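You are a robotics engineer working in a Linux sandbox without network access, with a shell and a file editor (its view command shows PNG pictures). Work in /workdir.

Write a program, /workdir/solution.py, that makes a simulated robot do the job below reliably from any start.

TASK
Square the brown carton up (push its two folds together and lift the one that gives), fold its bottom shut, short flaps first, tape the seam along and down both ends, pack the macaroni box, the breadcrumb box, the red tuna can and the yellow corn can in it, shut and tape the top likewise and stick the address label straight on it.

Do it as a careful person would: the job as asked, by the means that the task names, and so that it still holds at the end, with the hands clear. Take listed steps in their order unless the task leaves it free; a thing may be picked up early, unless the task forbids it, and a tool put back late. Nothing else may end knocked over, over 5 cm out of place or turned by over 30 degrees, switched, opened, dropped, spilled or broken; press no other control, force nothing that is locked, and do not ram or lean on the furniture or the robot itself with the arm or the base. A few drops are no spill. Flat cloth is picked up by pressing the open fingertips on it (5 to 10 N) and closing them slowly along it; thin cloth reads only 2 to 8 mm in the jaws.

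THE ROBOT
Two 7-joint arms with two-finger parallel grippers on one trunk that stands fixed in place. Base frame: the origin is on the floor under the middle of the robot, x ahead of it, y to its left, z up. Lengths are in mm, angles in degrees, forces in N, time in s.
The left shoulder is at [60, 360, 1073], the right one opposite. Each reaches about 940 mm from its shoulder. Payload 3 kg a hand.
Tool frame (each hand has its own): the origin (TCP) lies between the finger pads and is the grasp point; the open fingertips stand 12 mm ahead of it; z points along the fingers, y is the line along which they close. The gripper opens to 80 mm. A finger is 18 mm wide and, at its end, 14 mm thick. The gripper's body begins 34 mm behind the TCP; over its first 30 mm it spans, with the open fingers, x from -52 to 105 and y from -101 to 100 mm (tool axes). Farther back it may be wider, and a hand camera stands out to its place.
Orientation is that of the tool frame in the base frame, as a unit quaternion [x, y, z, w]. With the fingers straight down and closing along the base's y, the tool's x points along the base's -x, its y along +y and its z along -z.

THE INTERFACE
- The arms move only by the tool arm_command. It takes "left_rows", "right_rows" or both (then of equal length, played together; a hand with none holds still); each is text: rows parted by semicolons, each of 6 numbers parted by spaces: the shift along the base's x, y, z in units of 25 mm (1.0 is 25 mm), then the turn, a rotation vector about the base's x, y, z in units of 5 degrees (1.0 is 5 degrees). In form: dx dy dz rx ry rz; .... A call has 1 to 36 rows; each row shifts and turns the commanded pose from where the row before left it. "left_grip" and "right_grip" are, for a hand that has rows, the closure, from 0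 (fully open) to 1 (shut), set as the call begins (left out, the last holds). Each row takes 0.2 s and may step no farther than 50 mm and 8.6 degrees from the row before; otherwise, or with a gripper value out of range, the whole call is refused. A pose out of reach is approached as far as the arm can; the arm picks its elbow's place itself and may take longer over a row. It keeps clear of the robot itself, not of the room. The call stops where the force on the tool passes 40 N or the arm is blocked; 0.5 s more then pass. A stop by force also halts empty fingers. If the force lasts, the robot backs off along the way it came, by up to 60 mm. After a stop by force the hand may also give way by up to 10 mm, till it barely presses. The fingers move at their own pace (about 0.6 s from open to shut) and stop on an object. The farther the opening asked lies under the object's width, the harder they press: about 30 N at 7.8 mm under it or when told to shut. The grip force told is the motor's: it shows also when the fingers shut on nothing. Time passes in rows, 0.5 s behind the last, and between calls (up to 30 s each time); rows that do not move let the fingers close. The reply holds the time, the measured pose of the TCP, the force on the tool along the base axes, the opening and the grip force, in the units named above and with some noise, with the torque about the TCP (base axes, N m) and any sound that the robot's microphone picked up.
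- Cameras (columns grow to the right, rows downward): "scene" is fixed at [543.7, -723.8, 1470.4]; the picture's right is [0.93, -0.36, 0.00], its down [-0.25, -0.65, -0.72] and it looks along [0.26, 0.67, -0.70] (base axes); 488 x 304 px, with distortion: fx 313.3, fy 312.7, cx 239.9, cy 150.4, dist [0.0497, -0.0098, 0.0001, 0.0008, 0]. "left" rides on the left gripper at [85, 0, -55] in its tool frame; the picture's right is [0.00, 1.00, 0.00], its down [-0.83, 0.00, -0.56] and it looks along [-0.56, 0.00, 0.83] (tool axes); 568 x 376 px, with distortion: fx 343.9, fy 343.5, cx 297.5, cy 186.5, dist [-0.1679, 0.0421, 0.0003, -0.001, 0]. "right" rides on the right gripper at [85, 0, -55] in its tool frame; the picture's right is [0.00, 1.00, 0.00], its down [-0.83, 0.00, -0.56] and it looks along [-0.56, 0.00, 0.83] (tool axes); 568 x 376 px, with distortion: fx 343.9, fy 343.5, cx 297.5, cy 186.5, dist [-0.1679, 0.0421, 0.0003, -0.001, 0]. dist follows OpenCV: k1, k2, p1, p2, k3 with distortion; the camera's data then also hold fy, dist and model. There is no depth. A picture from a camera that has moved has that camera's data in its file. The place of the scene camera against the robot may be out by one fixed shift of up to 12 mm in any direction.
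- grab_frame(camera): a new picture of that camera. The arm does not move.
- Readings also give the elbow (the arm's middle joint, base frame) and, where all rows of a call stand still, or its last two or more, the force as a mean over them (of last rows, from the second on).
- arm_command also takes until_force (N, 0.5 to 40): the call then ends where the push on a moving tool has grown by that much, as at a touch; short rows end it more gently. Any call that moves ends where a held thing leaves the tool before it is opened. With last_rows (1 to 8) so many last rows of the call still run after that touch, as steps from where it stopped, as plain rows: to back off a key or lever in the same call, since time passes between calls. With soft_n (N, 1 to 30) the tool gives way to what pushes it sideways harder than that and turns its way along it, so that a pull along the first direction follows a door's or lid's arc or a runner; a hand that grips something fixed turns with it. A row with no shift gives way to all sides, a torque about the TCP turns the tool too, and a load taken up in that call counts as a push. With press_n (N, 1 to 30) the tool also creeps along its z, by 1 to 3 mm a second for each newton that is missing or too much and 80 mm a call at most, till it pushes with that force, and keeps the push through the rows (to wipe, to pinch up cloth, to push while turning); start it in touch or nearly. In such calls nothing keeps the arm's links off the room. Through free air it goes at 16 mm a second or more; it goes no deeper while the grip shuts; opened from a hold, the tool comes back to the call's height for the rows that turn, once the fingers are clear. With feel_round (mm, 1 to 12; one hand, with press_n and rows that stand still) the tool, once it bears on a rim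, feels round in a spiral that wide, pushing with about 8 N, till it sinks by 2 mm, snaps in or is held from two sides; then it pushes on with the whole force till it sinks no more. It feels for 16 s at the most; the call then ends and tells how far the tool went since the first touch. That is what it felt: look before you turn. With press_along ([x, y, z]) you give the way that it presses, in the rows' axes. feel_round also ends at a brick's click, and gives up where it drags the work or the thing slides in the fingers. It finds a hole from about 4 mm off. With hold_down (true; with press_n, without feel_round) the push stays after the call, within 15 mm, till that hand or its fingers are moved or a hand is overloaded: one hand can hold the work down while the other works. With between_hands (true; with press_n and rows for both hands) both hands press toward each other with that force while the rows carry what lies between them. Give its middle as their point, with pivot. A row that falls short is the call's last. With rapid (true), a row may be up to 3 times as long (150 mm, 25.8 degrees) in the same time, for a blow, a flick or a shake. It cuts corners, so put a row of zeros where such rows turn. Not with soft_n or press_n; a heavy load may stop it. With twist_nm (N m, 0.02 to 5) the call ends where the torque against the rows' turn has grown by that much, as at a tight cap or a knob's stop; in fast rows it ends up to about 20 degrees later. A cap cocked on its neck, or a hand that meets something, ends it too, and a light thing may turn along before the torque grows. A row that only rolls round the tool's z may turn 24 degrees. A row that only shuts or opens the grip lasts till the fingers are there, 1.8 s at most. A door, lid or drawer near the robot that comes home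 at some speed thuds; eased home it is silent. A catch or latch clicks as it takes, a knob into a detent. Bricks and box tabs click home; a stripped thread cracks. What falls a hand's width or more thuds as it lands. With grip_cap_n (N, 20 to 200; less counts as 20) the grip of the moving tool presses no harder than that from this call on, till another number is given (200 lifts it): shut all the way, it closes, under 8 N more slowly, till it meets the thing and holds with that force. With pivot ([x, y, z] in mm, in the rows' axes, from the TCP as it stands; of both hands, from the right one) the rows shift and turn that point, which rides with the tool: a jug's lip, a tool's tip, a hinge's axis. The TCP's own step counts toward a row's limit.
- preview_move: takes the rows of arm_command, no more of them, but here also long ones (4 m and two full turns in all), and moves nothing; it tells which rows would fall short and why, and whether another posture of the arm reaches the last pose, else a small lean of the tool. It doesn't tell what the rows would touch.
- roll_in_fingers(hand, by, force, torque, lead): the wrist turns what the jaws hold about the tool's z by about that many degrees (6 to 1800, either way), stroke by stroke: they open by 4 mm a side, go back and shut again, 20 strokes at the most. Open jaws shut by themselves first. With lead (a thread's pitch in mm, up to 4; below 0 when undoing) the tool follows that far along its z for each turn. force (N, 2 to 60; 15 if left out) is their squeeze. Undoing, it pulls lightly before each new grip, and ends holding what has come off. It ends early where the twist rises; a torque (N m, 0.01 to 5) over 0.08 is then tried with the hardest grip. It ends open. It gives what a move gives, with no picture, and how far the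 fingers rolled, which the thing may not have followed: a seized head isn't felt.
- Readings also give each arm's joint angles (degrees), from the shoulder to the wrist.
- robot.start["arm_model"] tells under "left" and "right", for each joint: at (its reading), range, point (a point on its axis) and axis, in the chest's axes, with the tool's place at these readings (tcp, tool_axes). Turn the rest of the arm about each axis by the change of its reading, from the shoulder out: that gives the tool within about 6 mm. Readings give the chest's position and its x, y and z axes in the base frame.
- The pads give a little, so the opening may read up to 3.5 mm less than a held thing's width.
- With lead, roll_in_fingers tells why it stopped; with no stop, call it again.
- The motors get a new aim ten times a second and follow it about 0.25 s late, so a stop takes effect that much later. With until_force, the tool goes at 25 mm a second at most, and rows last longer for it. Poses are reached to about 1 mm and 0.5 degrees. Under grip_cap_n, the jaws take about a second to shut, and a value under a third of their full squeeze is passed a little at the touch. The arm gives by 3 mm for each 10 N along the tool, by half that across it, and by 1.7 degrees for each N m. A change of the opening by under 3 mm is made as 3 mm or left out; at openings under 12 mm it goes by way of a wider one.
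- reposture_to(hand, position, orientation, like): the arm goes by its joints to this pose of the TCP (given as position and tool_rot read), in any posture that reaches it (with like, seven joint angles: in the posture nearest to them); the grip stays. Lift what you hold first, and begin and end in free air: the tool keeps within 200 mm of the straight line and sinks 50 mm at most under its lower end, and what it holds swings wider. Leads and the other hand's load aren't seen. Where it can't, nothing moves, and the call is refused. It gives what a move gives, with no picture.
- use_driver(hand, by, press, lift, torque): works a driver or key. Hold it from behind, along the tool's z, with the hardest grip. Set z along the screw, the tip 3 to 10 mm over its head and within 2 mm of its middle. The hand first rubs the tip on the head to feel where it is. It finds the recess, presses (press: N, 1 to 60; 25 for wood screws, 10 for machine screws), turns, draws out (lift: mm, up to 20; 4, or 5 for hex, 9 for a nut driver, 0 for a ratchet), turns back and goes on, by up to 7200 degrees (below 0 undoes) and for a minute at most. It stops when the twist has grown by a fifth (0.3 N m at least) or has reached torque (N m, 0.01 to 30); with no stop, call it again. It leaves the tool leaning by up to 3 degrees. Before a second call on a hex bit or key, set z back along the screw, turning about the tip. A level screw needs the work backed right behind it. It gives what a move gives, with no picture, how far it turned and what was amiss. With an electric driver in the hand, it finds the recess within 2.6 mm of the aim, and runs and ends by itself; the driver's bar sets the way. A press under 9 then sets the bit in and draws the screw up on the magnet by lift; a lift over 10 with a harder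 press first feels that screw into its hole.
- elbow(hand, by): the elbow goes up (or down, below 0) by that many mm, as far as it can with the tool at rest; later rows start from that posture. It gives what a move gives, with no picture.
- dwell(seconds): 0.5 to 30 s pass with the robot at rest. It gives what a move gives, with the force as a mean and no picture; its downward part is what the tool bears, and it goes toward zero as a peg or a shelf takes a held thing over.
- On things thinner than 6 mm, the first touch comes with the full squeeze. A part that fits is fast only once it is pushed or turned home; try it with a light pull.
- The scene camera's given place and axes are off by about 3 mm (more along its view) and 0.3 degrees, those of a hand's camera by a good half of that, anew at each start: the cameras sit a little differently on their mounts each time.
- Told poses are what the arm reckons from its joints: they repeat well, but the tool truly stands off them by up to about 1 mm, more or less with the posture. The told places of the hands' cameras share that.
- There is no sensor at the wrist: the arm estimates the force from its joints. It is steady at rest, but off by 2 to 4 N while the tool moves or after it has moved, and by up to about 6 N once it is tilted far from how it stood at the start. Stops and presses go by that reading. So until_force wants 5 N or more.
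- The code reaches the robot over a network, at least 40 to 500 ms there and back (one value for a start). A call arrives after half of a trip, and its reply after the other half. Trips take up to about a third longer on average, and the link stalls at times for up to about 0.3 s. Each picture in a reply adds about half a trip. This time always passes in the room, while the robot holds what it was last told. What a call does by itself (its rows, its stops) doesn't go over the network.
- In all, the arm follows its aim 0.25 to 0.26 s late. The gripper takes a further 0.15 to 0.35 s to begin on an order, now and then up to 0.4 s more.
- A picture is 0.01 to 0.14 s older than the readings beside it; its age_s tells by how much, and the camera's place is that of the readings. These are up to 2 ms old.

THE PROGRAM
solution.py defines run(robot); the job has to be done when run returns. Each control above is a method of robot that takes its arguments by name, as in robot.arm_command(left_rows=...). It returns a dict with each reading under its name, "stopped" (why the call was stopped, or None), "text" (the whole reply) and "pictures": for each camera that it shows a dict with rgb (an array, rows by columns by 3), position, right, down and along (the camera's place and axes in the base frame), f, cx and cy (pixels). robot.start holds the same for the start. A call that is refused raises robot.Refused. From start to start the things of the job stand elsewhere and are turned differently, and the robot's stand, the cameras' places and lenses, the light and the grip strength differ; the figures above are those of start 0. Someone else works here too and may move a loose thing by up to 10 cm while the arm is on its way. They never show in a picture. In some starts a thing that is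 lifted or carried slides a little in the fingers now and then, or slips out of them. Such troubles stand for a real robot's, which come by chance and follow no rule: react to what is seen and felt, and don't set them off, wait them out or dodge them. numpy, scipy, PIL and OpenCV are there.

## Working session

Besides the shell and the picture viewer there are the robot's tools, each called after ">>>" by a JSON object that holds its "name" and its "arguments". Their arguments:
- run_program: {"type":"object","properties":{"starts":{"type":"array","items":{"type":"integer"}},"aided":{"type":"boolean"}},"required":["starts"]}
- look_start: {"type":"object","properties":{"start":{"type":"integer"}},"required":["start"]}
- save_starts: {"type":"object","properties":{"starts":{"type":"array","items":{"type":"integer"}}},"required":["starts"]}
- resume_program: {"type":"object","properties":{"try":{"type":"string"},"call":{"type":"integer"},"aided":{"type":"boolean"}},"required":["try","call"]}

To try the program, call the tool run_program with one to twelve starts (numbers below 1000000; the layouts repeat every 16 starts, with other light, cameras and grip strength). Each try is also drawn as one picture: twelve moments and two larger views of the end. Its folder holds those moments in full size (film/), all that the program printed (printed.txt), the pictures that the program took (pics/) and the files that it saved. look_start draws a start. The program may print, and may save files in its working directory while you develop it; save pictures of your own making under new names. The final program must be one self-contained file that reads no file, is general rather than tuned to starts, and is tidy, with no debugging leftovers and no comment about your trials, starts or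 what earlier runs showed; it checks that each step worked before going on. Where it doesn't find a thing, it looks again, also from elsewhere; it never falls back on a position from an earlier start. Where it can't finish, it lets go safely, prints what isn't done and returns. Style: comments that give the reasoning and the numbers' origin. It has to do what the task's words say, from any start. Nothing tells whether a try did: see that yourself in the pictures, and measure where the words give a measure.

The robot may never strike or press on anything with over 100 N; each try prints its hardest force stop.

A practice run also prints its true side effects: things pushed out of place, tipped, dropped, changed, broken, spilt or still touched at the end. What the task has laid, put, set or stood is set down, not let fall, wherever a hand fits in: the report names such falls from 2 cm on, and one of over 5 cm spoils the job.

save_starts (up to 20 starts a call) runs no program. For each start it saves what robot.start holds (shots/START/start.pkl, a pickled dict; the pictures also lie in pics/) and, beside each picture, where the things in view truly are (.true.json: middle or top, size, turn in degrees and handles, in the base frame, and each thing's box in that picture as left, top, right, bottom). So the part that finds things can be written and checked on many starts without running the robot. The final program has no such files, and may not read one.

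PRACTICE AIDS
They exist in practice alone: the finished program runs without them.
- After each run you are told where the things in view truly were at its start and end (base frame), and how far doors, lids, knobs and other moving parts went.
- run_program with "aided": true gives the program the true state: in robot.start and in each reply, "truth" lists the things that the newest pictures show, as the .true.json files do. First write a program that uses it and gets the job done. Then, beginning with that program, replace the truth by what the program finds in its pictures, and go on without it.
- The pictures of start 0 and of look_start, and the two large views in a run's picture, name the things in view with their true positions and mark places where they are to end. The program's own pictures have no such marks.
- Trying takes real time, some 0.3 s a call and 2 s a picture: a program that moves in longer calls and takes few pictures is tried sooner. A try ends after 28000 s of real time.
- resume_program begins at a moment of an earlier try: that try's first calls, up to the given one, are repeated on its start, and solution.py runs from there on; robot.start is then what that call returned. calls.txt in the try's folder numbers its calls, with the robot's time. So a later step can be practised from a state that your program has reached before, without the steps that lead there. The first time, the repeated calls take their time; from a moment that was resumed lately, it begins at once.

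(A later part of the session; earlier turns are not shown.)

```bash
cd /workdir; sed -n 1,470p src/j_job.py
```

```text
# How the goods are held for packing: the hand, its lean, the fingertips' depth under the top and distance
# from the middle, and how much the hand swerves to the left as it leaves.
HOLDS = {MACARONI: (R, 33, 12, 15, 0), BREADCRUMBS: (R, 33, 11, 22, 0), TUNA: (L, 28, 12, 0, 0.5), CORN: (L, 10, 12, 0, 0.5)}
# How the tape gun is held: how far ahead of the handle's middle, and the hand's lean.
GUN_GRIP, GUN_LEAN = 56, -18


def from_side(frame, hand, x, out, up, pitch, edge=-1, yaw=0):
    """The hand comes from its own side, camera on top, with the fingers pitch degrees under the level.
    out is counted from the frame toward that side."""
    return frame.tip((x, SIDE[hand] * out, up), yaw - 90 * SIDE[hand], 90 - pitch, edge=edge)


def away(pose, by, aside):
    """On the way back from a grasp: along the fingers, and a share of that to the left."""
    return shifted(backed(pose, by), aside * by * Y)


def on_handle(gun, up=0, lean=GUN_LEAN):
    """On the tape gun's handle, near the heavy roll. A weak grip would let the gun droop until the handle's
    end meets the camera, so the hand leans that far from the start."""
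    return gun.point(GUN_GRIP, 0, up), leaning(gun.yaw + 180, lean)


class Job:
    """The steps of the job, and what is known of the table."""

    def __init__(self, robot):
        self.hands, self.eyes = Hands(robot), Eyes()
        self.things = {}            # Blocks by name: the goods, and what else a hand has to keep off
        self.set_out = {}           # where goods have been set down to wait
        self.near_edge = self.left_edge = None
        self.flat = None            # the middle of the flat carton
        self.fold = None            # where its left fold is to lie for squaring
        self.work = None            # where the carton is worked on from then on: the middle of its foot
        self.carton = None          # the squared carton: the middle of its rim, x along the seam
        self.label = None
        self.gun = None             # where it lies, if that is known
        self.gun_home = None        # where the gun was taken from, before any slip

    def steps(self):
        return [('make room for the carton', self.make_room),
                ('square the carton up', self.square_up),
                ('stand it bottom up', self.upend),
                ('fold the short bottom flaps', self.crease_short_flaps),
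                ('turn its seam toward the robot', self.swing_round),
                ('shut the bottom', self.shut_bottom),
                ('tape the bottom', self.tape),
                ('stand it upright', self.stand_upright),
                ('open its top wide', self.open_top),
                ('pack the macaroni box', self.pack_macaroni),
                ('pack the breadcrumb box', self.pack_breadcrumbs),
                ('pack the tuna can', self.pack_tuna),
                ('pack the corn can', self.pack_corn),
                ('shut the top', self.shut_top),
                ('tape the top', self.tape),
                ('stick the label on', self.stick_label)]

    # Looking

    def look(self, hand):
        return self.eyes.view(self.hands.call('grab_frame', camera=hand)['pictures'][hand], hand, self.hands)

    def view(self, hand, target, along, tilt, distance):
        """The pose from which the hand's camera looks at the target, along an azimuth and tilted from
        straight down, or more if the arm needs that. The camera is set at 34 degrees to the fingers."""
        for tilt in range(tilt, tilt + 25, 6):
            rot = leaning(along + 180, 34 - tilt)
            pose = target - distance * (heading(along) * sind(tilt) - Z * cosd(tilt)) - rot @ CAMERA, rot
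            if self.hands.reaches(hand, pose):
                break
        return pose

    def safe_height(self):
        """Over the goods, the gun and the feeder, and over the carton's flaps once it stands."""
        return (self.carton.origin[2] if self.carton else TABLE) + 150

    def from_above(self, see, *known, which=(L, R)):
        """What see makes of pictures from high over the table, taken from more places until it is sure."""
        views = []
        places = [{L: (500, 90), R: (590, -380)}, {L: (620, 0), R: (500, -520)}, {L: (560, 280), R: (650, -430)}]
        for place in places:
            self.hands.travel({h: (vec(*place[h], 1130), leaning(180)) for h in which}, self.safe_height(),
                              gaps={h: 80 for h in which})
            views += [self.look(h) for h in which]
            try:
                return see(views, *known)
            except NotSeen:
                if place is places[-1]:
                    raise

    def close_in(self, hand, see, known, hover):
        """Take the hand to hover(place) and look from there, since someone may have moved the thing while
        the hand was on its way. Gives the thing's place."""
        for _ in range(4):
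            self.hands.travel({hand: hover(known)}, self.safe_height(), gaps={hand: 80})
            try:
                seen = see([self.look(hand)], known)
                if np.linalg.norm(seen.origin - known.origin) < 12:
                    return seen
                known = seen
            except NotSeen:
                known = self.from_above(see, known, which=[hand])
        raise Trouble('what the hand went for would not stay in its place')

    def take_stock(self, views):
        """Find all that lies on the table beside the flat carton."""
        if not self.work:
            self.near_edge, self.left_edge = see_table(views)
        self.set_flat(see_flat(views, self.flat))
        for name in SIZES:
            hidden = name == BREADCRUMBS and self.things[MACARONI].origin[2] > TABLE + 10
            if not hidden:
                self.things[name] = see_goods(views, name, self.things.get(name))
        self.gun, self.label = see_gun(views, self.gun), see_label(views, self.label)
        self.things['gun'] = Block(self.gun.moved(93, -15, -29), (310, 60, 58))
        self.things['tape roll'] = Block(self.gun.moved(126, 26, -29), (110, 110, 58), cylinder=True)
        self.things['feeder'] = Block(self.label.moved(72, 0, -75), (145, 120, 76))

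    def set_flat(self, flat):
        self.flat = flat
        self.things['flat'] = Block(flat, (2 * FLAP + WALL, LENGTH + WIDTH, 12))

    def look_at_carton(self, which=(L, R), along=45):
        target = self.carton.point(10, 0, -45)
        self.hands.travel({h: self.view(h, target, -along * SIDE[h], 40, 460) for h in which},
                          self.carton.origin[2] + 170, gaps={h: 80 for h in which})
        for hand in which:
            self.hands.unwind(hand)
        return [self.look(h) for h in which]

    def check_carton(self, long_flaps, short_flaps, which=(L, R), sides=(45, 30, 60)):
        """Measure where the carton stands, and make sure that its flaps stand at about these angles."""
        for along in sides:
            views = self.look_at_carton(which, along)
            try:
                self.carton = see_carton(views, self.carton, long_flaps, short_flaps)
                return views
            except NotSeen:
                if along == sides[-1]:
                    raise

    def park(self, hand):
        middle = self.work.origin[1] if self.work else -100
        return vec(520, middle + 340 * SIDE[hand], 1100), leaning(180)

    def travel_alone(self, hand, pose, gap=80):
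        """One hand goes to work while the other gets out of its way."""
        other = L if hand == R else R
        self.hands.travel({hand: pose, other: self.park(other)}, self.safe_height(), gaps={hand: gap})

    def let_go(self):
        """Put back what a hand still holds, and take both hands up out of the way."""
        hands = self.hands
        hands.settle((L, R))
        for hand in (R, L):
            with suppress(Trouble, hands.robot.Refused):
                if hand in hands.holds:
                    width, pose = hands.holds[hand]
                    hands.put(hand, pose, self.safe_height(), width + 14)
            with suppress(Trouble, hands.robot.Refused):
                hands.grip(hand, max(hands.gap(hand), 20))
                hands.meets(hand, backed(hands.aim[hand], 30))
            with suppress(Trouble, hands.robot.Refused):
                hands.travel({hand: self.park(hand)}, self.safe_height())

    # Moving the goods

    def clearance(self, points, but, also=()):
        return min(thing.distance(points) for thing in [*also, *(t for name, t in self.things.items() if name not in but)])

    def fits(self, hand, pose, gap, but, aside=0, also=()):
        """Whether the hand gets down to this pose and away again, with a few mm to spare."""
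        for p in (pose, away(pose, 30, aside), away(pose, 90, aside), shifted(away(pose, 90, aside), 50 * Z)):
            points = hand_points(p, gap)
            if points[:, 2].min() < TABLE + 2 or self.clearance(points, but, also) < 3:
                return False
        return all(self.hands.reaches(hand, shifted(p, 3 * unit(pose[0] - SHOULDER[hand])))
                   for p in (pose, away(pose, 90, aside)))

    def still_there(self, hand, name):
        """Take a close look, since someone may have moved the thing while the hand was on its way."""
        thing = self.things[name]
        with suppress(NotSeen):
            seen = see_goods([self.look(hand)], name, thing)
            if np.linalg.norm(seen.origin - thing.origin) < 8 and abs(seen.turned_from(thing)) < 8:
                self.things[name] = seen
                return True
        self.things[name] = self.from_above(see_goods, name, thing)
        return False

    def pick(self, hand, name, choose, aside=0):
        """Take a thing, or tell that there is no way to. choose() gives the grasp for where it lies now, as
        Block.grasp takes it."""
        hands = self.hands
        for _ in range(6):
            thing, grasp = self.things[name], choose()
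            if not grasp:
                return False
            self.travel_alone(hand, away(thing.grasp(*grasp), 90, aside))
            if not self.still_there(hand, name):
                continue
            pose = self.things[name].grasp(grasp[0] + self.things[name].turned_from(thing), *grasp[1:])
            hands.move(hand, away(pose, 35, aside), gap=thing.size[1] + 16)
            if hands.take_hold(hand, pose, thing.size[1]):
                with suppress(Slipped):
                    hands.move(hand, shifted(pose, 8 * Z), shifted(away(pose, 80, aside), 8 * Z), step=20)
                    return True
            hands.move(hand, hands.aim[hand], away(pose, 90, aside), gap=thing.size[1] + 16)
        raise Trouble('could not take hold of the ' + name)

    def shift_goods(self, hand, name, spots):
        """Move a thing to the first of these places that the hand can take it to."""
        hands, gap, depth = self.hands, SIZES[name][1] + 16, SIZES[name][2] / 2 - 1
        plan = []

        def cameras(thing):
            return (90, 105, 75, 120, 60, 150, 30, 180, 0, -30, 210) if thing.cylinder else (thing.yaw, thing.yaw + 180)

        def grasps(thing):
            """Leaning, rolling and gripping a box's near end all add to the reach, but rolled pads lie askew."""
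            far = [(45, 0)] if thing.cylinder else [(35, -18), (45, -18), (45, 20 - thing.size[0] / 2)]
            for roll in (0,) if thing.cylinder else (0, -5, 5, -10, 10, -15, 15):
                for (lean, along), camera in product([(0, 0), (12, 0), (24, 0), (35, 0)] + far, cameras(thing)):
                    yield camera, lean, roll, depth, along

        def gets_down(pose):
            return self.fits(hand, pose, gap, [name]) and all(
                self.clearance(hand_points(shifted(pose, up * Z), gap), [name]) > 3 for up in (40, 80, 120))

        def choose():
            thing = self.things[name]
            for grasp in grasps(thing):
                if self.fits(hand, thing.grasp(*grasp), gap, [name]):
                    for goal in map(thing.at, spots):
                        for pose in (goal.grasp(camera, *grasp[1:]) for camera in cameras(goal)):
                            if gets_down(pose):
                                plan[:] = goal, pose
                                return grasp

        self.set_out.pop(name, None)
        for _ in range(5):
            if not self.pick(hand, name, choose):
                self.slide_goods(hand, name, spots)
            else:
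                try:
                    hands.put(hand, plan[1], self.safe_height(), gap - 2)
                    self.things[name] = self.set_out[name] = plan[0]
                    hands.move(hand, backed(hands.aim[hand], 70), step=25)
                except Slipped:
                    self.things[name] = self.from_above(see_goods, name)
            if self.waits(name):
                return
        raise Trouble('found no way to move the ' + name)

    def waits(self, name):
        return name in self.set_out and np.linalg.norm(self.things[name].origin - self.set_out[name].origin) < 8

    def slide_goods(self, to_hand, name, spots):
        """Slide a thing that can't be gripped, with the fingertips on its top: it holds to them better than
        to the table. A can goes straight to one of the spots if it can; else the thing goes toward a shoulder
        and into the open. Leaning by 45 degrees, the hand reaches farthest. A box is touched beyond its
        middle if possible, so that it doesn't tip over its near edge."""
        hands, thing = self.hands, self.things[name]

        def on_top(beyond, hand, along, swerve, lean, by=0, up=0):
            reach = Frame(thing.point(along, 0, 0) + by, azimuth(thing.origin - SHOULDER[hand]) + swerve)
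            return reach.tip((beyond, 0, thing.size[2] + up), 0, lean, edge=-1)

        def room(by):
            outline = thing.outline() + by
            return min(self.clearance(outline, [name]), outline[:, 0].min() - self.near_edge + 8,
                       self.left_edge - outline[:, 1].max() + 8)

        moves = [heading(a) * length for a in range(0, 360, 15) for length in (20, 35, 50, 65)]
        moves.sort(key=lambda by: np.linalg.norm(thing.origin + by - SHOULDER[to_hand]) - min(room(by), 25))
        straight = [spot.origin - thing.origin for spot in spots if thing.distance(spot.origin[None]) < 80]
        moves = [by for by in (straight if thing.cylinder else []) + moves if min(room(0.6 * by), room(by)) > 8]
        beyond, along = ([0], [0]) if thing.cylinder else ((8, 2, -4), (0, -20, 20))
        touches = product(beyond, (to_hand, L if to_hand == R else R), along, (0, -20, 20, -40, 40, -60), (45, 35, 20, 8))
        ways = ((touch, by) for touch in touches if self.fits(touch[1], on_top(*touch), 0, [name])
                for by in moves[:20] if self.fits(touch[1], on_top(*touch, by), 0, [name]))
        touch, by = next(ways, (None, None))
        if touch is None:
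            raise Trouble('the %s is out of reach' % name)
        hand = touch[1]
        self.travel_alone(hand, backed(on_top(*touch), 90))
        if self.still_there(hand, name):
            goal, thing = thing.at(Frame(thing.origin + by, thing.yaw)), self.things[name]
            by = goal.origin - thing.origin
            # Aimed this much too low, the arm presses with about 13 N; it is softer far out, where the boxes
            # lie. A lighter press or a faster pull lets the fingertips slip.
            low = -7 if thing.cylinder else -11
            hands.move(hand, on_top(*touch, 0, 12), gap=0)
            hands.move(hand, on_top(*touch, 0, low), step=6)
            hands.move(hand, on_top(*touch, by, low), step=2)
            self.things[name] = goal
            if thing.cylinder and any(np.allclose(spot.origin, goal.origin) for spot in spots):
                self.set_out[name] = goal
            hands.move(hand, on_top(*touch, by, 20), backed(on_top(*touch, by, 20), 70), step=25)
            hands.grip(hand, 80)
            self.still_there(hand, name)

    def make_room(self):
        """Bring the flat carton to where both hands reach all round it, and the goods to where they can
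        still be taken once the carton stands in front of them. A fresh look decides each move."""
        self.from_above(self.take_stock)
        if not self.work:
            self.choose_places()
        # Behind the right end of the flat carton there is room for one box only, so they are stacked.
        stack = [self.work.moved(160, y, 0, 90) for y in (-145, -155, -165)]
        for _ in range(14):
            can = self.can_to_move()
            beside = [self.things[name] for name in BOXES if self.things[name].origin[0] < stack[0].origin[0] - 10]
            left = min([self.fold.origin[1]] + [box.outline()[:, 1].min() - 10 for box in beside if box.origin[1] > self.flat.origin[1]])
            goal = Frame((self.work.origin[0], left - 185, TABLE))
            lower, upper = (self.things[name] for name in BOXES)
            if can:
                self.shift_goods(L, *can)
            elif np.linalg.norm(self.flat.origin - goal.origin) > 6 or abs(self.flat.yaw) > 2.5:
                self.slide_flat(goal)
            elif np.linalg.norm(lower.origin - stack[1].origin) > 20:
                self.shift_goods(R, BREADCRUMBS, stack)
            elif upper.origin[2] < TABLE + 10:
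                self.shift_goods(R, MACARONI, [lower.moved(0, 0, lower.size[2])])
            else:
                return
            self.from_above(self.take_stock)
        raise Trouble('the things would not stay in their places')

    def choose_places(self):
        """The carton stays as far right as it lies, away from the feeder, with its flaps ending just over the
        table's edge, where a hand can get low."""
        x, roll = self.near_edge + 120, self.things['tape roll'].outline()[:, 1].max()
        fold = max(self.flat.origin[1] + 185, -160)         # the left hand reaches no farther
        # At first the right hand needs 45 mm between the flat carton, 370 mm wide, and the tape roll.
        self.fold = Frame((x, max(fold, roll + 415), TABLE))
        # Later the left hand has to reach down into the carton, and the cans need table beside it.
        self.work = Frame((x, max(max(fold, roll + 370) - LENGTH / 2, min(-175, self.left_edge - 230)), TABLE))

    def can_to_move(self):
        """A can that has to move, and places for it. One that has no good place yet may wait for its turn,
        unless it is in the way; then the other one has to give up its place."""
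        cans = sorted(CANS, key=lambda name: -self.things[name].origin[1])
        strays = [name for name in cans if not (self.waits(name) or self.stands_well(name, self.things[name], 0))]
        urgent = any(self.in_the_way(self.things[name], 0) for name in strays)
        for name in strays + [name for name in cans if urgent and name not in strays]:
            spots = self.good_spots(name)
            if spots:
                return name, spots
        if urgent:
            raise Trouble('there is no room for the cans')

    def in_the_way(self, can, spare):
        """Of the wall that swings over the left fold in squaring, or of the hand that pushes there."""
        x, y, _ = can.origin - self.work.origin
        return (x < 170 and y < LENGTH / 2 + 80 + spare or
                can.distance(hand_points(self.on_left_fold(-12, 1), 48)) < 4 + spare / 2)

    def stands_well(self, name, thing, spare):
        """Whether a thing can stay where it is until it is taken for packing."""
        if not self.carton and self.in_the_way(thing, spare):
            return False
        rim = self.carton or self.work.moved(0, 0, UPRIGHT_RIM - TABLE)
        return bool(self.packing_grasp(name, thing, rim, 6 + spare))

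    def good_spots(self, name):
        """Free places for a thing to wait in, the best first: beside the carton, on the side of its hand.
        Only the tuna can is low enough to stand under the left hand's camera, so it leaves the table's front
        to the corn."""
        thing, side = self.things[name], SIDE[HOLDS[name][0]]
        best = vec(self.near_edge + (38 if name == CORN else 128), self.work.origin[1] + side * 240, TABLE)
        ys = np.arange(self.left_edge - 32, self.work.origin[1] - 300, -10)
        grid = [Frame((x, y, TABLE), 90) for x in self.near_edge + np.arange(38, 300, 15) for y in ys
                if side * (y - self.work.origin[1]) > 150]
        grid.sort(key=lambda spot: np.linalg.norm((spot.origin - best) * (1, 2, 0)))
        free = (spot for spot in grid if self.clearance(thing.at(spot).outline(), [name, 'flat']) > 30)
        return list(islice((spot for spot in free if self.stands_well(name, thing.at(spot), 6)), 8))

    def slide_flat(self, goal):
        """Slide and turn the flat carton by two fingertips on its middle. It only turns with them while it
        slides, so it makes a detour toward the robot."""
        hands, flat = self.hands, self.flat
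        self.travel_alone(R, self.view(R, flat.point(25, 0, 0), 0, 25, 370))
        flat = see_flat([self.look(R)], flat)
        hands.travel({R: flat.tip((0, 0, 30), 180)}, TABLE + 100)
        if hands.meets(R, flat.tip((0, 0, 0), 180), force=6):
            press = hands.aim[R][0][2] - 12 - TABLE - 5
            pulled = Frame((goal.origin[0] - min(5 * abs(flat.yaw), 40), flat.origin[1], TABLE), 0.4 * flat.yaw)
            hands.move(R, *(f.tip((0, 0, press), 180) for f in (flat, pulled, goal)), step=15, swing=3)
            self.set_flat(goal)
        hands.shift(R, 30 * Z)

    # Setting the carton up

    def square_up(self):
        """Push the folds together and lift the right one, which gives; then bend the carton well past
        square, since the creases spring back by a third."""
        for _ in range(3):
            if self.lift_fold():
                break
            self.make_room()
        else:
            raise Trouble('the fold would not rise')
        del self.things['flat']
        for seconds in (10, 20, 30):
            self.bend_past_square(seconds)
            self.carton = self.fold.moved(2, -111, WIDTH + 2 * CARD)
            with suppress(NotSeen):
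                self.carton = see_tube(self.look_at_carton(), self.carton)
                if abs(self.carton.shear) < 6:
                    return
                self.fold = self.carton.moved(-2, 111 + WIDTH / 2 * sind(self.carton.shear), -WIDTH - 2 * CARD)
        raise Trouble('it would not stay square')

    def on_left_fold(self, push, up):
        return self.fold.tip((-8, -push, up), 90, -1.5, edge=-1)

    def on_right_fold(self, angle, push=0, lower=0):
        """The right fold swings round the far end of the lower long wall. The fingers touch it this much
        above their tips; past square, the tips lie on the short wall, as far from the fold."""
        radius = WIDTH - lower * (angle > 90)
        out, up = -radius * cosd(angle), radius * sind(angle) - lower * (angle <= 90)
        return self.fold.tip((0, out - LENGTH + push, 3.8 + up), 90, edge=1)

    def lift_fold(self):
        """Open the flat carton to 60 degrees between both hands, and tell whether it came along."""
        hands, right = self.hands, self.on_right_fold
        self.fold = self.flat.moved(0, 185, 0)

        def left(push):
            return self.on_left_fold(push, low)

        def give_up():
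            hands.follow({h: [shifted(hands.aim[h], 50 * Z)] for h in (L, R)})
            return False

        # The left fold is so thin that the fingertips have to pass a mm over the table, so they feel for it.
        hands.travel({L: self.on_left_fold(-7, 50), R: right(2, -7, -50)}, TABLE + 150, gaps={L: 48, R: 48})
        hands.meets(L, self.on_left_fold(-7, -8), force=8)
        low = hands.aim[L][0][2] - self.on_left_fold(-7, 0)[0][2] + 1
        if low > 5 or hands.meets(R, right(2, -7)):
            return give_up()
        # 14 mm too far on each side, the arms press with 25 N, enough for the fingertips to lift by.
        hands.follow({L: [left(-7), left(14)], R: [right(2, -7), right(2, 14)]}, step=4)
        angles = [*range(4, 25, 2), *range(27, 61, 3)]
        pushes = np.interp(angles, [8, 25, 40], [14, 3, 0])
        hands.follow({L: [left(push) for push in pushes], R: [right(*a) for a in zip(angles, pushes)]}, step=10)
        # Its springing back holds the right hand 5 mm off its aim.
        if np.linalg.norm(hands.pose(R)[0] - hands.aim[R][0]) < 2.8:
            return give_up()
        # The right hand now passes over the tape roll, so the carton can go back toward it.
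        self.fold = self.fold.moved(0, min(0, self.work.origin[1] + LENGTH / 2 - self.fold.origin[1]), 0)
        hands.follow({L: [left(0)], R: [right(60)]}, step=6)
        hands.wait(3)
        hands.move(R, *(right(angle, -7) for angle in range(54, 10, -6)))
        return True

    def bend_past_square(self, seconds):
        """The carton stays ajar by about 20 degrees. The left fingers go in from the table's edge and hold
        the lowest flap down, while the right ones push the short wall on until it stops, at 135 degrees."""
        hands, right = self.hands, self.on_right_fold

        def pin(x, up):
            return self.fold.tip((x, -WIDTH, up), 180, -60, edge=1)

        hands.travel({L: pin(-156, 7.5), R: right(14, -8, 10)}, self.safe_height(), gaps={L: 60, R: 48})
        hands.move(L, pin(-112, 6.5), step=10)
        hands.move(L, pin(-112, -2.5), step=3)
        hands.move(R, *(right(angle, 0, 15) for angle in [*range(18, 127, 6), 130, 132, 134, 136]), step=20)
```

```bash
cd /workdir; sed -n 471,975p src/j_job.py
```

```text
        hands.wait(seconds)
        hands.move(R, *(right(angle, -5, 15) for angle in range(132, 55, -8)))
        hands.move(L, pin(-112, 6.5), pin(-165, 7.5), step=20)

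    def quarter_turn(self, start, half, grip, roll, goal):
        """Clamp the carton between the fingertips of both hands and tip it forward by 90 degrees.

        start and goal lie under its middle, half is half its size, grip is (x, z) from its middle and
        roll is the hands' turn at the start, chosen so that they stay over the things on the table.
        """
        hands = self.hands

        def poses(angle, out, lift=0):
            share = angle / 90
            foot = Frame(start.origin + share * (goal.origin - start.origin), start.yaw * (1 - share))
            middle = foot.point(0, 0, lift + half[0] * sind(angle) + half[2] * cosd(angle))
            both = {}
            for h in (L, R):
                rot = foot.rot @ turn(Y, angle + roll) @ leaning(-90 * SIDE[h], 65)
                touch = middle + foot.rot @ turn(Y, angle) @ vec(grip[0], SIDE[h] * (half[1] + out), grip[1])
                both[h] = touch - 12 * rot[:, 2] - 9 * rot[:, 0], rot
            return both

        def follow(*stages, **options):
            hands.follow({h: [poses(*stage)[h] for stage in stages] for h in (L, R)}, **options)

        hands.travel(poses(0, 16), TABLE + 260, gaps={L: 36, R: 36})
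        # Aimed 4 mm into the carton, each hand presses with about 6 N; it weighs 1 N.
        follow((0, -4), step=5)
        follow(*((angle, -4, 15) for angle in range(0, 91, 6)), step=20)
        follow((90, -4), step=5)
        follow((90, 14), (90, 14, 45), (90, 40, 70), step=15)
        hands.travel({h: (hands.aim[h][0], leaning(-90 * SIDE[h], 65)) for h in (L, R)}, TABLE + 120)

    def upend(self):
        goal = self.work.moved(-18, 0, 0)
        self.quarter_turn(self.carton.moved(0, 0, -WIDTH - 2 * CARD),
                          (FLAP + WALL / 2 + 1, LENGTH / 2 + CARD, WIDTH / 2 + CARD), (-24, 42), -40, goal)
        self.carton = goal.moved(0, 0, UPENDED_RIM - TABLE, -90)

    def crease_short_flaps(self):
        """Fold both short flaps in at once, so that the light carton isn't pushed away, and hold them
        past shut until the creases have set. The hands' bodies stay outside the upright long flaps."""
        self.check_carton(0, 0)
        hands, hinges = self.hands, self.carton.moved(0, 0, -CARD, 90)

        def poses(inward, up, pitch):
            return {h: from_side(hinges, h, 0, LENGTH / 2 - inward, up, pitch) for h in (L, R)}

        def follow(*stages, **options):
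            hands.follow({h: [poses(*stage)[h] for stage in stages] for h in (L, R)}, **options)

        hands.travel(poses(-40, 45, 22), TABLE + 300, gaps={L: 50, R: 50})
        follow((-15, 45, 22))
        follow((-4, 45, 22), (12, 44, 22), (24, 38, 22), (26, 20, 25), (24, 4, 28), (21, -9, 32), (19, -12, 35),
               (17, -17, 40), step=6)
        hands.wait(20)
        follow((20, 30, 30), (-30, 50, 30), step=15)

    def drag_carton(self, goal, long_flaps, short_flaps):
        """Slide and turn the standing carton by its right long flap, until it is seen at the goal."""
        hands = self.hands

        def pinch(frame):
            out, up = on_flap(angle, 41, 2)
            return frame.tip((0, -WIDTH / 2 - out, up), 180, 0, angle)

        for _ in range(4):
            self.check_carton(long_flaps, short_flaps)
            start = self.carton
            if abs(start.yaw - goal.yaw) < 5 and np.linalg.norm(start.origin - goal.origin) < 15:
                return
            angle = start.right_flap if long_flaps else 0
            self.travel_alone(R, backed(pinch(start), 60), gap=30)
            hands.move(R, pinch(start))
            if hands.grip(R, 0) > 1:
                way = map(Frame, np.linspace(start.origin, goal.origin, 16), np.linspace(start.yaw, goal.yaw, 16))
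                hands.move(R, *map(pinch, way))
                self.carton = goal
            hands.grip(R, 30)
            hands.move(R, backed(hands.aim[R], 60))
        raise Trouble('the carton did not follow the hand')

    def swing_round(self):
        """The hands can then come at both long flaps from the sides, and the gun can run along the seam
        toward the robot."""
        self.drag_carton(self.work.moved(0, 0, UPENDED_RIM - TABLE), 0, 77)

    def spread_long_flaps(self, angle):
        """Bend both long flaps outward, out of the hands' way; a good half of the angle stays."""
        hands = self.hands

        def poses(out, up):
            return {h: self.carton.tip((0, SIDE[h] * (WIDTH / 2 + out), up), 90 * SIDE[h], -8, edge=1) for h in (L, R)}

        def follow(*stages, **options):
            hands.follow({h: [poses(*stage)[h] for stage in stages] for h in (L, R)}, **options)

        hands.travel(poses(70, 130), self.carton.origin[2] + 140, gaps={L: 50, R: 50})
        follow((-10, 100), (-10, 58))
        follow(*(on_flap(-a, 58, 0) for a in np.linspace(5, angle, 8)), step=8)
        hands.wait(3)
        follow(*(on_flap(-a, 58, -6) for a in (60, 40, 20)), (30, 120))

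    def shut_bottom(self):
        self.spread_long_flaps(65)
        self.check_carton(-33, 77)
        self.shut_long_flaps(-42)

    def on_long_flap(self, hand, angle, off=CARD):
        """On the outer face of the hand's own long flap, the left hand nearer the robot. The hand steepens as
        it sinks, and then bears with its lower edge. Where the crease resists most, the fingertips rub toward
        the hinge: that presses the light carton onto the table instead of pushing it away."""
        pitch = np.interp(angle, [60, 85], [15, 36])
        edge = 1 if angle < pitch else -1
        out, up = on_flap(angle, np.interp(angle, [-30, -10, 50], [61, 74, 56]) + 9 * edge, off)
        return from_side(self.carton, hand, -45 if hand == L else 70, WIDTH / 2 + out, up, pitch, edge)

    def shut_long_flaps(self, spread):
        """Fold the long flaps over the short ones. The left hand is left holding both down."""
        hands, carton, push = self.hands, self.carton, self.on_long_flap
        # The open right fingers keep both short flaps down until the left long flap is well over them; under
        # 40 degrees it would jam on their edges.
        hands.travel({L: from_side(carton, L, -45, 175, 60, 15), R: from_side(carton, R, 0, 3, 130, 55)},
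                     self.safe_height(), gaps={L: 80, R: 80})
        hands.follow({L: [push(L, spread, 15)], R: [from_side(carton, R, 0, 3, 55, 55)]})
        hands.move(R, from_side(carton, R, 0, 3, -13, 55), step=10)
        hands.move(L, *(push(L, angle) for angle in range(spread + 2, 61, 5)), step=8)
        hands.move(R, from_side(carton, R, 0, 22, 27, 55), from_side(carton, R, 0, 28, 120, 55), step=20)
        hands.move(L, *(push(L, angle) for angle in range(64, 101, 4)), step=8)
        hands.move(R, from_side(carton, R, 70, 170, 130, 30), push(R, spread, 15), gap=0)
        hands.move(R, *(push(R, angle) for angle in [*range(spread + 2, 95, 5), 95]), step=10)
        hands.move(L, *(push(L, angle) for angle in range(90, 44, -9)), push(L, 45, 25), step=15)
        self.hold_shut()

    def shut_again(self):
        """Creased long flaps spring back to about 50 degrees when they are let go untaped."""
        hands, push = self.hands, self.on_long_flap
        hands.travel({L: push(L, 45, 25), R: push(R, 40, 15)}, self.safe_height(), gaps={L: 80, R: 0})
        hands.move(R, *(push(R, angle) for angle in range(40, 96, 5)), step=10)
        self.hold_shut()

    def across_seam(self, angle, up=0):
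        """The left hand at the near end, one finger on each long flap once its own has come down to 90."""
        out, high = on_flap(angle, 55)
        return from_side(self.carton, L, -70, WIDTH / 2 + out - 20, high + up, 40, yaw=40)

    def hold_shut(self):
        """The left hand takes over from the right one. Aimed 12 mm too low, it presses with about 18 N and
        so holds the carton still."""
        hands, carton, hold = self.hands, self.carton, self.across_seam
        hands.move(L, hold(45, 30), gap=62)
        hands.move(L, *(hold(angle) for angle in range(45, 91, 5)), hold(90, -12), step=8)
        hands.move(R, from_side(carton, R, 70, 26, 30, 36), from_side(carton, R, 70, 120, 80, 30), step=20)

    # Taping

    def tape(self):
        """Tape the seam that the left hand holds shut, and again if the strip doesn't show all along."""
        hands, self.gun_home = self.hands, None
        for _ in range(3):
            # Seen square-on, the two ends show best where they are.
            self.check_carton(90, 90, [R], sides=(90, 75, 45))
            holding = hands.aim[L]
            self.carry_gun(self.gun_to_carton)
            hands.move(L, holding)          # any stop on the way has ended its push
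            self.gun = None
            with suppress(Stopped, Slipped):
                self.run_gun()
            try:
                self.carry_gun(self.gun_to_home)
            except Trouble as trouble:
                if R in hands.holds:
                    raise
                print('The tape gun fell and was not put back: %s.' % trouble)
            hands.move(L, shifted(hands.aim[L], 85 * Z), from_side(self.carton, L, -10, 130, 85, 22), step=20)
            with suppress(NotSeen):
                views = self.check_carton(90, 90)
                self.travel_alone(R, self.carton.tip((LENGTH / 2 + 55, 0, 45), 0, 20))
                views.append(self.look(R))
                hands.travel({R: self.view(R, self.carton.point(-LENGTH / 2, 0, -20), 0, 55, 250)}, self.safe_height())
                if shows_tape(views + [self.look(R)], self.carton):
                    return
            self.shut_again()
        raise Trouble('the tape would not go on')

    def carry_gun(self, way):
        """Carry the gun by way(), and take it up again from wherever it lies if it slips."""
        for _ in range(4):
            with suppress(Slipped):
                if R in self.hands.holds or self.take_gun():
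                    return way()
            self.gun = None
        raise Trouble('could not keep hold of the tape gun')

    def take_gun(self):
        hands = self.hands
        self.gun = self.close_in(R, see_gun, self.gun or self.find_gun(), lambda gun: on_handle(gun, 100, 0))
        self.gun_home = self.gun_home or self.gun
        hands.move(R, on_handle(self.gun, 40), gap=60)
        if hands.take_hold(R, on_handle(self.gun), 22, back=on_handle(self.gun_home)):
            hands.move(R, on_handle(self.gun, 35), step=12)
            return True
        hands.move(R, hands.aim[R], on_handle(self.gun, 150), gap=60)
        return False

    def fits_on_gun(self, pose):
        height = self.carton.origin[2] - TABLE
        carton = Block(self.carton.moved(0, 0, -height), (LENGTH + 8, WIDTH + 8, height))
        return self.fits(R, pose, 60, ['gun', 'tape roll'], also=[carton])

    def find_gun(self):
        """Where the gun lies after a fall, once it lies flat, right side up and within reach."""
        for _ in range(5):
            gun = self.from_above(see_fallen_gun, which=[R])
            level = Frame((*gun.origin[:2], GUN_AXIS), gun.yaw)
            if abs(gun.roll) < 12 and gun.origin[2] < GUN_AXIS + 10 and self.fits_on_gun(on_handle(level)):
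                return level
            with suppress(Stopped):
                self.topple_gun(gun) if 45 < abs(gun.roll) < 135 else self.swivel_gun(gun)
            self.hands.grip(R, 50)
            self.hands.shift(R, 60 * Z)
        raise Trouble('could not lay the tape gun right')

    def topple_gun(self, gun):
        """Push a gun that stands on its edge over onto its plate, by the top of the roll."""
        axes = gun.rot @ turn(Y, gun.pitch) @ turn(X, gun.roll)
        top = gun.origin + axes @ vec(126, 26, 0) + 52 * Z
        start, end = ((top + by * heading(azimuth(-axes[:, 2])), leaning(180 + wrapped(gun.yaw, 180))) for by in (-60, 50))
        self.hands.travel({R: start}, self.safe_height(), gaps={R: 0})
        self.hands.move(R, end, step=8)

    def swivel_gun(self, gun):
        """Hang the gun from the end of its handle, in a grip so light that it swivels, and lay it down again
        near its place. One that lay on its back is turned half round and laid down on its other side."""
        hands = self.hands
        start, goal = gun.moved(0, 0, 35 * sind(gun.pitch)), self.gun_home.moved(-50, 30, 6, -15)

        def raised(frame, angle, camera):
            """The gun's far end, 283 mm from the grip, stays on the table. The hand leans toward it."""
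            place = frame.point(248 - 283 * cosd(angle) + 29 * sind(angle), 0, 283 * sind(angle) + 29 * cosd(angle) - 29)
            return place, leaning(frame.yaw + camera, np.clip(angle - 20, 0, 50) * cosd(camera))

        camera = next((camera for camera in (180, 0) if self.fits_on_gun(raised(start, 0, camera))), None)
        if camera is None:
            raise Trouble('the tape gun lies out of reach')
        hands.travel({R: shifted(raised(start, 0, camera), 40 * Z)}, self.safe_height(), gaps={R: 50})
        if hands.meets(R, raised(start, 0, camera)):
            return
        hands.grip(R, 18)
        hands.move(R, *(raised(start, angle, camera) for angle in range(10, 61, 10)), step=20)
        # The pads' friction holds the gun up to 15 degrees off plumb, so the last 40 of the lean decide its side.
        camera += 180 * (abs(gun.roll) > 90)
        over = raised(goal, 80, camera)[0] + 60 * Z
        hands.travel({R: (over, raised(goal, 30, camera)[1])}, TABLE + 380)
        hands.move(R, (over, raised(goal, 80, camera)[1]), swing=4)
        hands.move(R, *(raised(goal, angle, camera) for angle in range(80, -1, -5)), step=15)

    def beside_carton(self, gun):
        """The gun lifted, and moved left to the end of the free table. It is carried flat and low wherever it
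        can be: it is heavy, and a high fall may leave it lying so that it can't be taken again."""
        boxes = [self.things[name].outline()[:, 1].min() for name in BOXES if name in self.things]
        free = min([self.carton.origin[1] - WIDTH / 2] + boxes) - max(gun.point(x, 0, 0)[1] for x in (0, 236))
        return shifted(on_handle(gun, 35), max(0, free - 120) * Y)      # the hand spans 101 mm to that side

    def gun_to_carton(self):
        self.hands.move(R, self.beside_carton(self.gun), step=25)
        self.hands.travel({R: self.roller(160, 45, 80)}, self.safe_height())

    def gun_to_home(self):
        self.hands.travel({R: self.beside_carton(self.gun_home)}, self.safe_height())
        self.hands.put(R, on_handle(self.gun_home), TABLE, 60)
        self.gun = self.gun_home
        self.hands.shift(R, 150 * Z)

    def roller(self, x, up, tilt, twist=0):
        """The hand's pose for the gun's roller, which is 236 mm ahead of the handle's middle and 34 mm to its
        side. The handle is tilted up from the level toward the robot; the hand is twisted on by itself."""
        gun = self.carton.rot @ turn(Y, tilt - 90) @ leaning(90, 90)
        return (self.carton.point(x, 0, up) - gun @ vec(GUN_GRIP - 236, -34, 0),
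                gun @ turn(Z, twist) @ turn(Y, GUN_LEAN))

    def run_gun(self):
        """Run the gun's roller (12 mm in radius) up the far end, along the seam and down the near end. The
        strip breaks off half way down a wall, 52 mm from the rim, so it begins and ends just short of that."""
        hands, carton = self.hands, self.carton

        def roll(*stages, **options):
            hands.move(R, *(self.roller(*stage) for stage in stages), **options)

        roll((140, -42, 86), step=30)
        # The tape needs 3.5 N to stick, at which the handle pries weak jaws open. They bear more the farther
        # they are pried, so the hand keeps twisting all the way up the wall.
        hands.heard = ''
        roll((125, -42, 86), (118, -42, 86), (118, -42, 86, 9), step=5, swing=3)
        # They would not push the roller over the far corner either, so it passes high and comes down behind it.
        roll((118, 3, 86, 12), (117, 14, 86, 9), (116, 23, 86, 4), (105, 23, 86), (100, 14, 85), (70, 12, 80),
             step=6, swing=3)
        if 'rip' not in hands.heard:
            return roll((75, 40, 80), (160, 60, 80))
        # The tape now holds the far end, and the left hand makes way for the gun.
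        hands.move(L, from_side(carton, L, -70, 0, 30, 40, yaw=40), from_side(carton, L, -50, 60, 30, 22),
                   from_side(carton, L, -10, 55, 20, 22), gap=80)
        hands.move(L, from_side(carton, L, -10, 55, -8, 22), step=6)
        roll((-20, 11, 70), (-104, 10, 45), step=12)
        # Round the near corner the roller keeps its distance, or it would stay on top. Then the handle is
        # laid nearly level, so that the wall pushes along it and pries less.
        roll(*((-111 - 21 * sind(a), 1 + 10 * cosd(a), 45 - a / 10) for a in (20, 45, 70, 90)),
             (-131, -7, 35), (-119, -11, 28), (-119, -15, 10), (-119, -45, 10), step=6, swing=4)
        # Drawn away, the tape tears off. The handle rises again, or the wrist would come too near the shoulder.
        roll((-135, -45, 35), (-160, -45, 55), (-205, -35, 65), (-205, 100, 70), step=20)

    def stand_upright(self):
        half = vec(LENGTH / 2 + CARD, WIDTH / 2 + CARD, (UPENDED_RIM + CARD - TABLE) / 2)
        between = self.work.moved(-25, 0, 0)
        self.quarter_turn(self.carton.moved(0, 0, TABLE - UPENDED_RIM), half, (-30, 60), -55, between)
        self.quarter_turn(between, half[::-1], (-3, 42), -90, self.work)
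        self.carton = self.work.moved(0, 0, UPRIGHT_RIM - TABLE)

    # Packing

    def open_top(self):
        self.check_carton(0, 0)
        self.spread_long_flaps(85)

    def place_open_carton(self, goal):
        """Bring the open carton to the goal, unless it is seen there already."""
        self.drag_carton(goal, -45, 0)
        self.things.update(open_carton(self.carton))

    def packing_grasp(self, name, thing, rim, spare=0):
        """A grasp that holds the thing the way that it has to be held inside the carton, or None."""
        hand, lean, depth, along, aside = HOLDS[name]
        cameras = range(0, 360, 15) if thing.cylinder else (thing.yaw, thing.yaw + 180)
        carton = open_carton(rim).values()
        for roll in (0,) if spare else (0, -4, 4, -8, 8):
            for camera in sorted(cameras, key=lambda camera: abs(wrapped(camera + 90 * SIDE[hand]))):
                grasp = camera, lean, roll, depth, along
                if self.fits(hand, thing.grasp(*grasp), thing.size[1] + 16 + spare, [name, 'flat'], aside, carton):
                    return grasp

    def take(self, name):
        """Take a thing for packing. Where it can't be held that way it is moved to a better place first,
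        and if it has got close to the carton, the carton makes way for that."""
        hand, aside = HOLDS[name][0], HOLDS[name][-1]
        for _ in range(3):
            if self.pick(hand, name, lambda: self.packing_grasp(name, self.things[name], self.carton), aside):
                return
            home, spots = self.carton, self.good_spots(name)
            if 0 < SIDE[hand] * (self.things[name].origin[1] - home.origin[1]) < 200:
                aside_places = (home.moved(0, -SIDE[hand] * by, 0) for by in (120, 90, 60, 30))
                self.place_open_carton(next((place for place in aside_places if self.clearance(
                    open_carton(place)['carton'].outline(), open_carton(place)) > 10), home))
            self.shift_goods(hand, name, spots)
            self.place_open_carton(home)
        raise Trouble('found no way to take the ' + name)

    def pack(self, name, y, lay, colour, height, least):
        """Take a thing, bring it in at this y and lay it down. It counts as packed when at least so many
        square mm of its colour show inside, at the height of its top."""
        hands, (hand, lean) = self.hands, HOLDS[name][:2]

        def at(x, up, roll=0):
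            """By the fingertips' x and height in the carton, and their roll toward its far end."""
            return self.carton.tip((x, y, up), -90 * SIDE[hand], lean, SIDE[hand] * roll)

        for _ in range(3):
            self.place_open_carton(self.carton)
            self.take(name)
            with suppress(Slipped):
                # The hand's body is only 18 mm shorter than the carton, so it goes in rolled, one end after
                # the other, each well clear of its flap's edge.
                hands.travel({hand: at(14, 125, 12)}, self.safe_height())
                hands.move(hand, at(14, 70, 12), step=20)
                if hands.meets(hand, at(14, 45, 12), at(3, 35, 12), at(3, 5, 12), at(0, -10, 0)):
                    hands.move(hand, at(14, 125, 12), step=15)
                    self.let_go()
                    continue
                lay(at)
            up = hands.aim[hand][0][2] - at(0, 0)[0][2]
            if up < 125:
                hands.move(hand, at(0, max(up, -10)), at(0, 130), step=15)
            self.travel_alone(hand, self.view(hand, self.carton.point(0, 0, -60), 90 * SIDE[hand], 0, 300))
            if area_inside(self.look(hand), self.carton, colour, height) > least:
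                del self.things[name]
                return
            self.things[name] = self.from_above(see_goods, name)
        raise Trouble('the %s did not get into the carton' % name)

    def pack_macaroni(self):
        """The hand only reaches the carton's middle, and its camera needs it to lean. Rolled, it stands
        the box on an edge farther along, so that it comes to lie on the inner flap; the opening fingers
        then push it to the far end."""
        hands = self.hands

        def lay(at):
            hands.meets(R, at(12, -40, 12), at(23, -56, 22), force=12)
            hands.grip(R, 80)
            hands.move(R, at(20, -45, 18), at(0, -40, 0), step=8)
            hands.move(R, at(-10, -48, -8), gap=0, step=4)
            hands.meets(R, at(-10, -66, -8), at(0, -68, 0), force=12)
            hands.grip(R, 80)
            hands.grip(R, 60)

        self.pack(MACARONI, 30, lay, 'blue', 44, 1500)

    def pack_breadcrumbs(self):
        def lay(at):
            self.hands.meets(R, at(-3, -77), force=12)
            self.hands.grip(R, 62)

        self.pack(BREADCRUMBS, 30, lay, 'orange', 34, 800)

    def pack_can(self, name, y, least):
        """The cans go on the breadcrumb box; lower down, the hand could not set them side by side. Each
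        lid shows as 2400 square mm of grey."""
        top = SIZES[BREADCRUMBS][2] + SIZES[name][2]

        def lay(at):
            self.hands.meets(L, at(-3, top - WALL - 12), force=12)
            self.hands.grip(L, 68)

        self.pack(name, y - 5 * sind(HOLDS[name][1]), lay, 'grey', top, least)

    def pack_tuna(self):
        self.pack_can(TUNA, -27, 1200)

    def pack_corn(self):
        self.pack_can(CORN, 37, 3400)

    def shut_top(self):
        """The goods now weigh the carton down, so one hand can crease the short flaps in turn."""
        hands = self.hands
        self.check_carton(-45, 0)

        def push(end, angle, off=CARD):
            out, up = on_flap(angle, 60, off)
            roll = np.interp(angle, [0, 45], [-10, 0]) if end > 0 else 0      # adds to the reach
            return self.carton.tip((end * (LENGTH / 2 + out + 14), -5, up - CARD), 90, 35, roll, edge=-1)

        self.travel_alone(R, shifted(push(1, 0, 12), 40 * Z), gap=0)
        for end in (1, -1):
            hands.move(R, shifted(push(end, 0, 12), 40 * Z), push(end, 0, 12))
            hands.move(R, *(push(end, angle) for angle in range(0, 111, 5)), step=10)
            hands.wait(15)
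            hands.move(R, *(push(end, angle, 10) for angle in range(100, 30, -12)), shifted(push(end, 30, 10), 45 * Z))
        self.check_carton(-45, 75)
        self.shut_long_flaps(-57)

    # The label

    def stick_label(self):
        """Lay the label along the seam on the left half of the top, and measure how it lies."""
        for _ in range(3):
            self.lay_label(self.carton.moved(0, 35, CARD))
            views = self.check_carton(90, 90)
            with suppress(NotSeen):
                label = see_label(views, self.carton.moved(-LABEL[0] / 2, 35, 0))
                if np.linalg.norm(label.point(LABEL[0] / 2, 0, 0) - self.carton.origin) < 70:
                    askew = wrapped(label.yaw - self.carton.yaw, 180)
                    if abs(askew) > 5:
                        raise Trouble('it lies %.0f degrees askew' % askew)
                    return
        raise Trouble('the label did not come off its feeder')

    def lay_label(self, top):
        """Pinch the label's free end, peel it off, and lay it down with its middle on top."""
        hands = self.hands

        def pinch(frame, x, up):
            """The jaws one over the other, pointing 42 degrees down: the body then clears the table."""
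            return frame.tip((x, 0, up), 90, 0, -48)

        def swung(angle, radius):
            """Round the label's far edge, which touches first and stays put."""
            return pinch(top, LABEL[0] / 2 - radius * cosd(angle), radius * sind(angle))

        def dab(x, up, out=0):
            return from_side(top, R, x, out, up, 38)

        hands.travel({R: self.park(R)}, self.safe_height())
        self.label = self.close_in(L, see_label, self.label,
                                   lambda label: self.view(L, label.point(50, 0, 0), label.yaw, 38, 200))
        hands.travel({L: pinch(self.label, -20, 10)}, UPRIGHT_RIM + 100, gaps={L: 40})
        hands.move(L, pinch(self.label, 15, 2), step=10)
        # The pinch tilts the stiff free end into line with the fingers, so the hand rises as they shut.
        hands.grip(L, 18)
        hands.move(L, pinch(self.label, 19, 20), step=4)
        hands.grip(L, 0)
        hands.move(L, pinch(self.label, -5, 42), step=6)
        hands.move(L, pinch(self.label, -85, 100), step=10)
        hands.travel({L: swung(52, 115)}, UPRIGHT_RIM + 130)
        hands.move(L, swung(52, 104), swung(40, 103.5), swung(25, 102.5), swung(11, 99), step=5)
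        # The right fingertips press the far end on, so that the label stays when the left ones slide off it.
        # 24 mm off its middle, the hands' bodies pass each other.
        hands.travel({R: dab(42, 25, 24)}, UPRIGHT_RIM + 120, gaps={R: 0})
        hands.move(R, dab(42, -5, 24), step=6)
        hands.grip(L, 12)
        hands.move(L, backed(hands.aim[L], 30), step=3)
        hands.move(L, backed(hands.aim[L], 90))
        hands.travel({L: self.park(L)}, UPRIGHT_RIM + 120)
        for last, x in ((42, 0), (0, -40)):
            hands.move(R, dab(last, 40), dab(x, 40))
            hands.move(R, dab(x, -5), step=8)
        hands.move(R, dab(-40, 40))
```

```bash
cd /workdir; cat dev/b dev/p.py dev/hooks.py dev/sum dev/k4.py; cat dev/g dev/t dev/s
```

```text
#!/usr/bin/env python3
"""b exp.py [run mark]: build solution.py from src/*.py (not z_main) + hooks + experiment"""
import sys,glob,pickle
s=''.join(open(f).read()+'\n\n' for f in sorted(glob.glob('/workdir/src/[a-y]*.py')))+open('/workdir/dev/hooks.py').read()+open('/workdir/dev/stubs.py').read()
if len(sys.argv)>2:
    d=glob.glob("/workdir/runs/%03d_start%s"%(int(sys.argv[2].split("_")[0]),(sys.argv[2].split("_")+["*"])[1]))[0]; ck=open(d+'/ck_%s.pkl'%sys.argv[3],'rb').read()
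    s+='\n_CK=%r\n_MARK=%r\n'%(ck,sys.argv[3])
    for l in open(d+'/log.txt'):
        if l.startswith('MARK '+sys.argv[3]+' '): print(d.split('/')[-1],l.strip())
else: s+='\n_CK=None\n_MARK=None\n'
s+=open('/workdir/dev/'+sys.argv[1]).read()
compile(s,'solution.py','exec'); open('/workdir/solution.py','w').write(s)
def run(robot): play(robot)

import pickle as _pk, time as _time
np.set_printoptions(precision=1, suppress=True, linewidth=220)
_log=open('log.txt','w'); _T0=_time.time()
def log(*a): print(*a,file=_log,flush=True)
Hands.n=0; Hands.quiet=False
_call=Hands.call
def _c(s,name,**k):
    r=_call(s,name,**k); s.n+=1
    if name=='grab_frame': log(f'#{s.n} pic {k["camera"]}'); s.shot=r
    elif name!='arm_command' and 'left_position' in r and 'hand' in k: show(s,k['hand'],name)
    return r
Hands.call=_c
def show(s,h,tag=''):
    l=s.last
    import re
    txt=[x for x in l['text'].split('\n') if not re.match(r'(left|right)_[a-z_ ]+:|chest |t:|stops so far|(left|right) joints allow',x)]
    log(f"#{s.n} t{l['t']:.0f} {h[0]} {tag}",' '.join('%.1f'%v for v in l[h+'_position']),'F',' '.join('%.1f'%v for v in l[h+'_contact_force']),'T',' '.join('%.2f'%v for v in l[h+'_wrist_torque']),'g%.1f'%l[h+'_finger_gap'],'q',' '.join('%d'%x for x in l[h+'_joint angles']),' | '.join(txt).replace('the force on the tool changed by as much as was asked; the commanded pose now lies on the row\'s line, as far along as the tool got','UF')[:400])
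_f=Hands.follow
def _fo(s,ways,**k):
    import sys
    f=sys._getframe(1); where=''
    while f and not where:
        if type(f.f_locals.get('self')).__name__=='Job': where='%s:%d'%(f.f_code.co_name[:9],f.f_lineno)
        f=f.f_back
    try: return _f(s,ways,**k)
    finally:
        for h,w in ways.items():
            p,rot=s.pose(h); show(s,h,where+' e%.1f/%.1f'%(np.linalg.norm(p-w[-1][0]),np.linalg.norm(turn_between(rot,w[-1][1]))))
Hands.follow=_fo
def truth(s,*keys):
    o=[]
    for t in s.shot.get('truth',[]):
        n=t['name']
        if any(k in n for k in keys or ['']) and 'inside' not in n:
            n=n.replace('brown carton ','').replace(' flap','').replace('bottom','b').replace(' top',' t').replace(' wall',' W')
            o.append(f"{n} {t['now']:.0f}" + (f"@{[int(x) for x in t['centre']]}" if ' W' in n else '') if 'now' in t else f"{n} {[int(x) for x in t['centre']]} y{t['yaw']:.0f} t{t['tilt']}")
    if o: log('   TRUTH','; '.join(sorted(o)))
def pic(s,cam,*keys):
    p=s.look(cam); truth(s,*(keys or ['carton'])); return p
def mark(s,name,state=None):
    log('MARK',name,'call',s.n,'real %.0f'%(_time.time()-_T0))
    _pk.dump((s.n,s.aim,state),open('ck_%s.pkl'%name,'wb'))
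def restore(s):
    s.n,s.aim,state=_pk.loads(_CK); return state
def tv(s,name):
    for t in s.last.get('truth',[]):
        if t['name']=='brown carton '+name or t['name']==name: return t
#!/bin/bash
# sum RUN : one block per start with what was unusual
for d in $(ls -d /workdir/runs/$1_*); do f=$d/log.txt
echo "== ${d##*/}: $(cat $d/printed.txt | tr '\n' ' ' | cut -c1-150)"
grep -E "stopped|thud|NOT" $f | grep -v " UF" | sed 's/ F [-0-9. ]* T [-0-9. ]* g/ g/; s/ q [-0-9 ]*/ /; s/; the commanded.*//; s/\.[0-9] / /g' | cut -c1-150 | head -${N:-6}
done
import random
SEED=1
def run(robot):
    try: go(robot)
    except Trouble as e: log('TROUBLE',e); [robot.grab_frame(camera=c) for c in (R,'scene')]
def go(robot):
    job=play0(robot); h=job.hands; job.gun=None; rnd=random.Random(SEED)
    fo=Hands.follow
    class Cut(Exception): pass
    def drop(way):
        def follow(s,ways,**k):
            if R in ways and len(ways[R])>5:
                w=ways[R]; n=rnd.choice([i for i in range(len(w)-1) if w[i][0][1]<-390]); fo(s,{R:w[:n+1]},**k); log('DROP at',s.aim[R][0],n,len(w),way.__name__)
                k['gaps']={R:40}; fo(s,{R:w[n+1:n+3]},**k); s.wait(1.5); raise Cut
            return fo(s,ways,**k)
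        Hands.follow=follow
        try: way()
        except Cut: pass
        finally: Hands.follow=fo
        h.call('grab_frame',camera='scene'); truth(h,'gun'); job.gun=None
    for i in range(14):
        job.carry_gun(lambda:None); log('TAKEN',i)
        if rnd.random()<0.5: drop(job.gun_to_carton)
        else:
            h.travel({R:job.roller(-60,100,70)},job.safe_height()); drop(job.gun_to_home)
#!/bin/bash
# g RUNDIR : log with the gun's truth only
d=$(ls -d /workdir/runs/$1* | head -1)
sed -e 's/ T [-0-9. ]*g/ g/' -e 's/TRUTH.*\(red tape gun[^;]*\).*/TRUE \1/' $d/log.txt | grep -v " pic \|TRUTH" | cut -c1-${W:-150}
#!/bin/bash
# t RUNDIR [from line]: terse log
d=$(ls -d /workdir/runs/$1* | head -1)
sed -n "${2:-1},\$p" $d/log.txt | sed -e 's/ T [-0-9. ]*g/ g/; s/ q [-0-9 ]*//' -e 's/[a-z]* t [-0-9]*;* *//g; s/[a-z]* W [^;]*;* *//g' -e '/TRUTH/s/\(address label\|breadcrumb box\|macaroni box\|red tuna can\|yellow corn can\|red tape gun\|label feeder\) [^;]*;* *//g' | grep -v " pic " | cut -c1-${W:-150}
#!/bin/bash
# s run [from-pattern] : short log
f=$(ls -d /workdir/runs/$1*)/log.txt
grep -v TRUTH $f | grep -v '^ ' | sed 's/ T [-0-9. ]* g/ g/; s/ q [-0-9 ]*/ /; s/  */ /g; s/\.[0-9] / /g' | cut -c1-${W:-150}
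```

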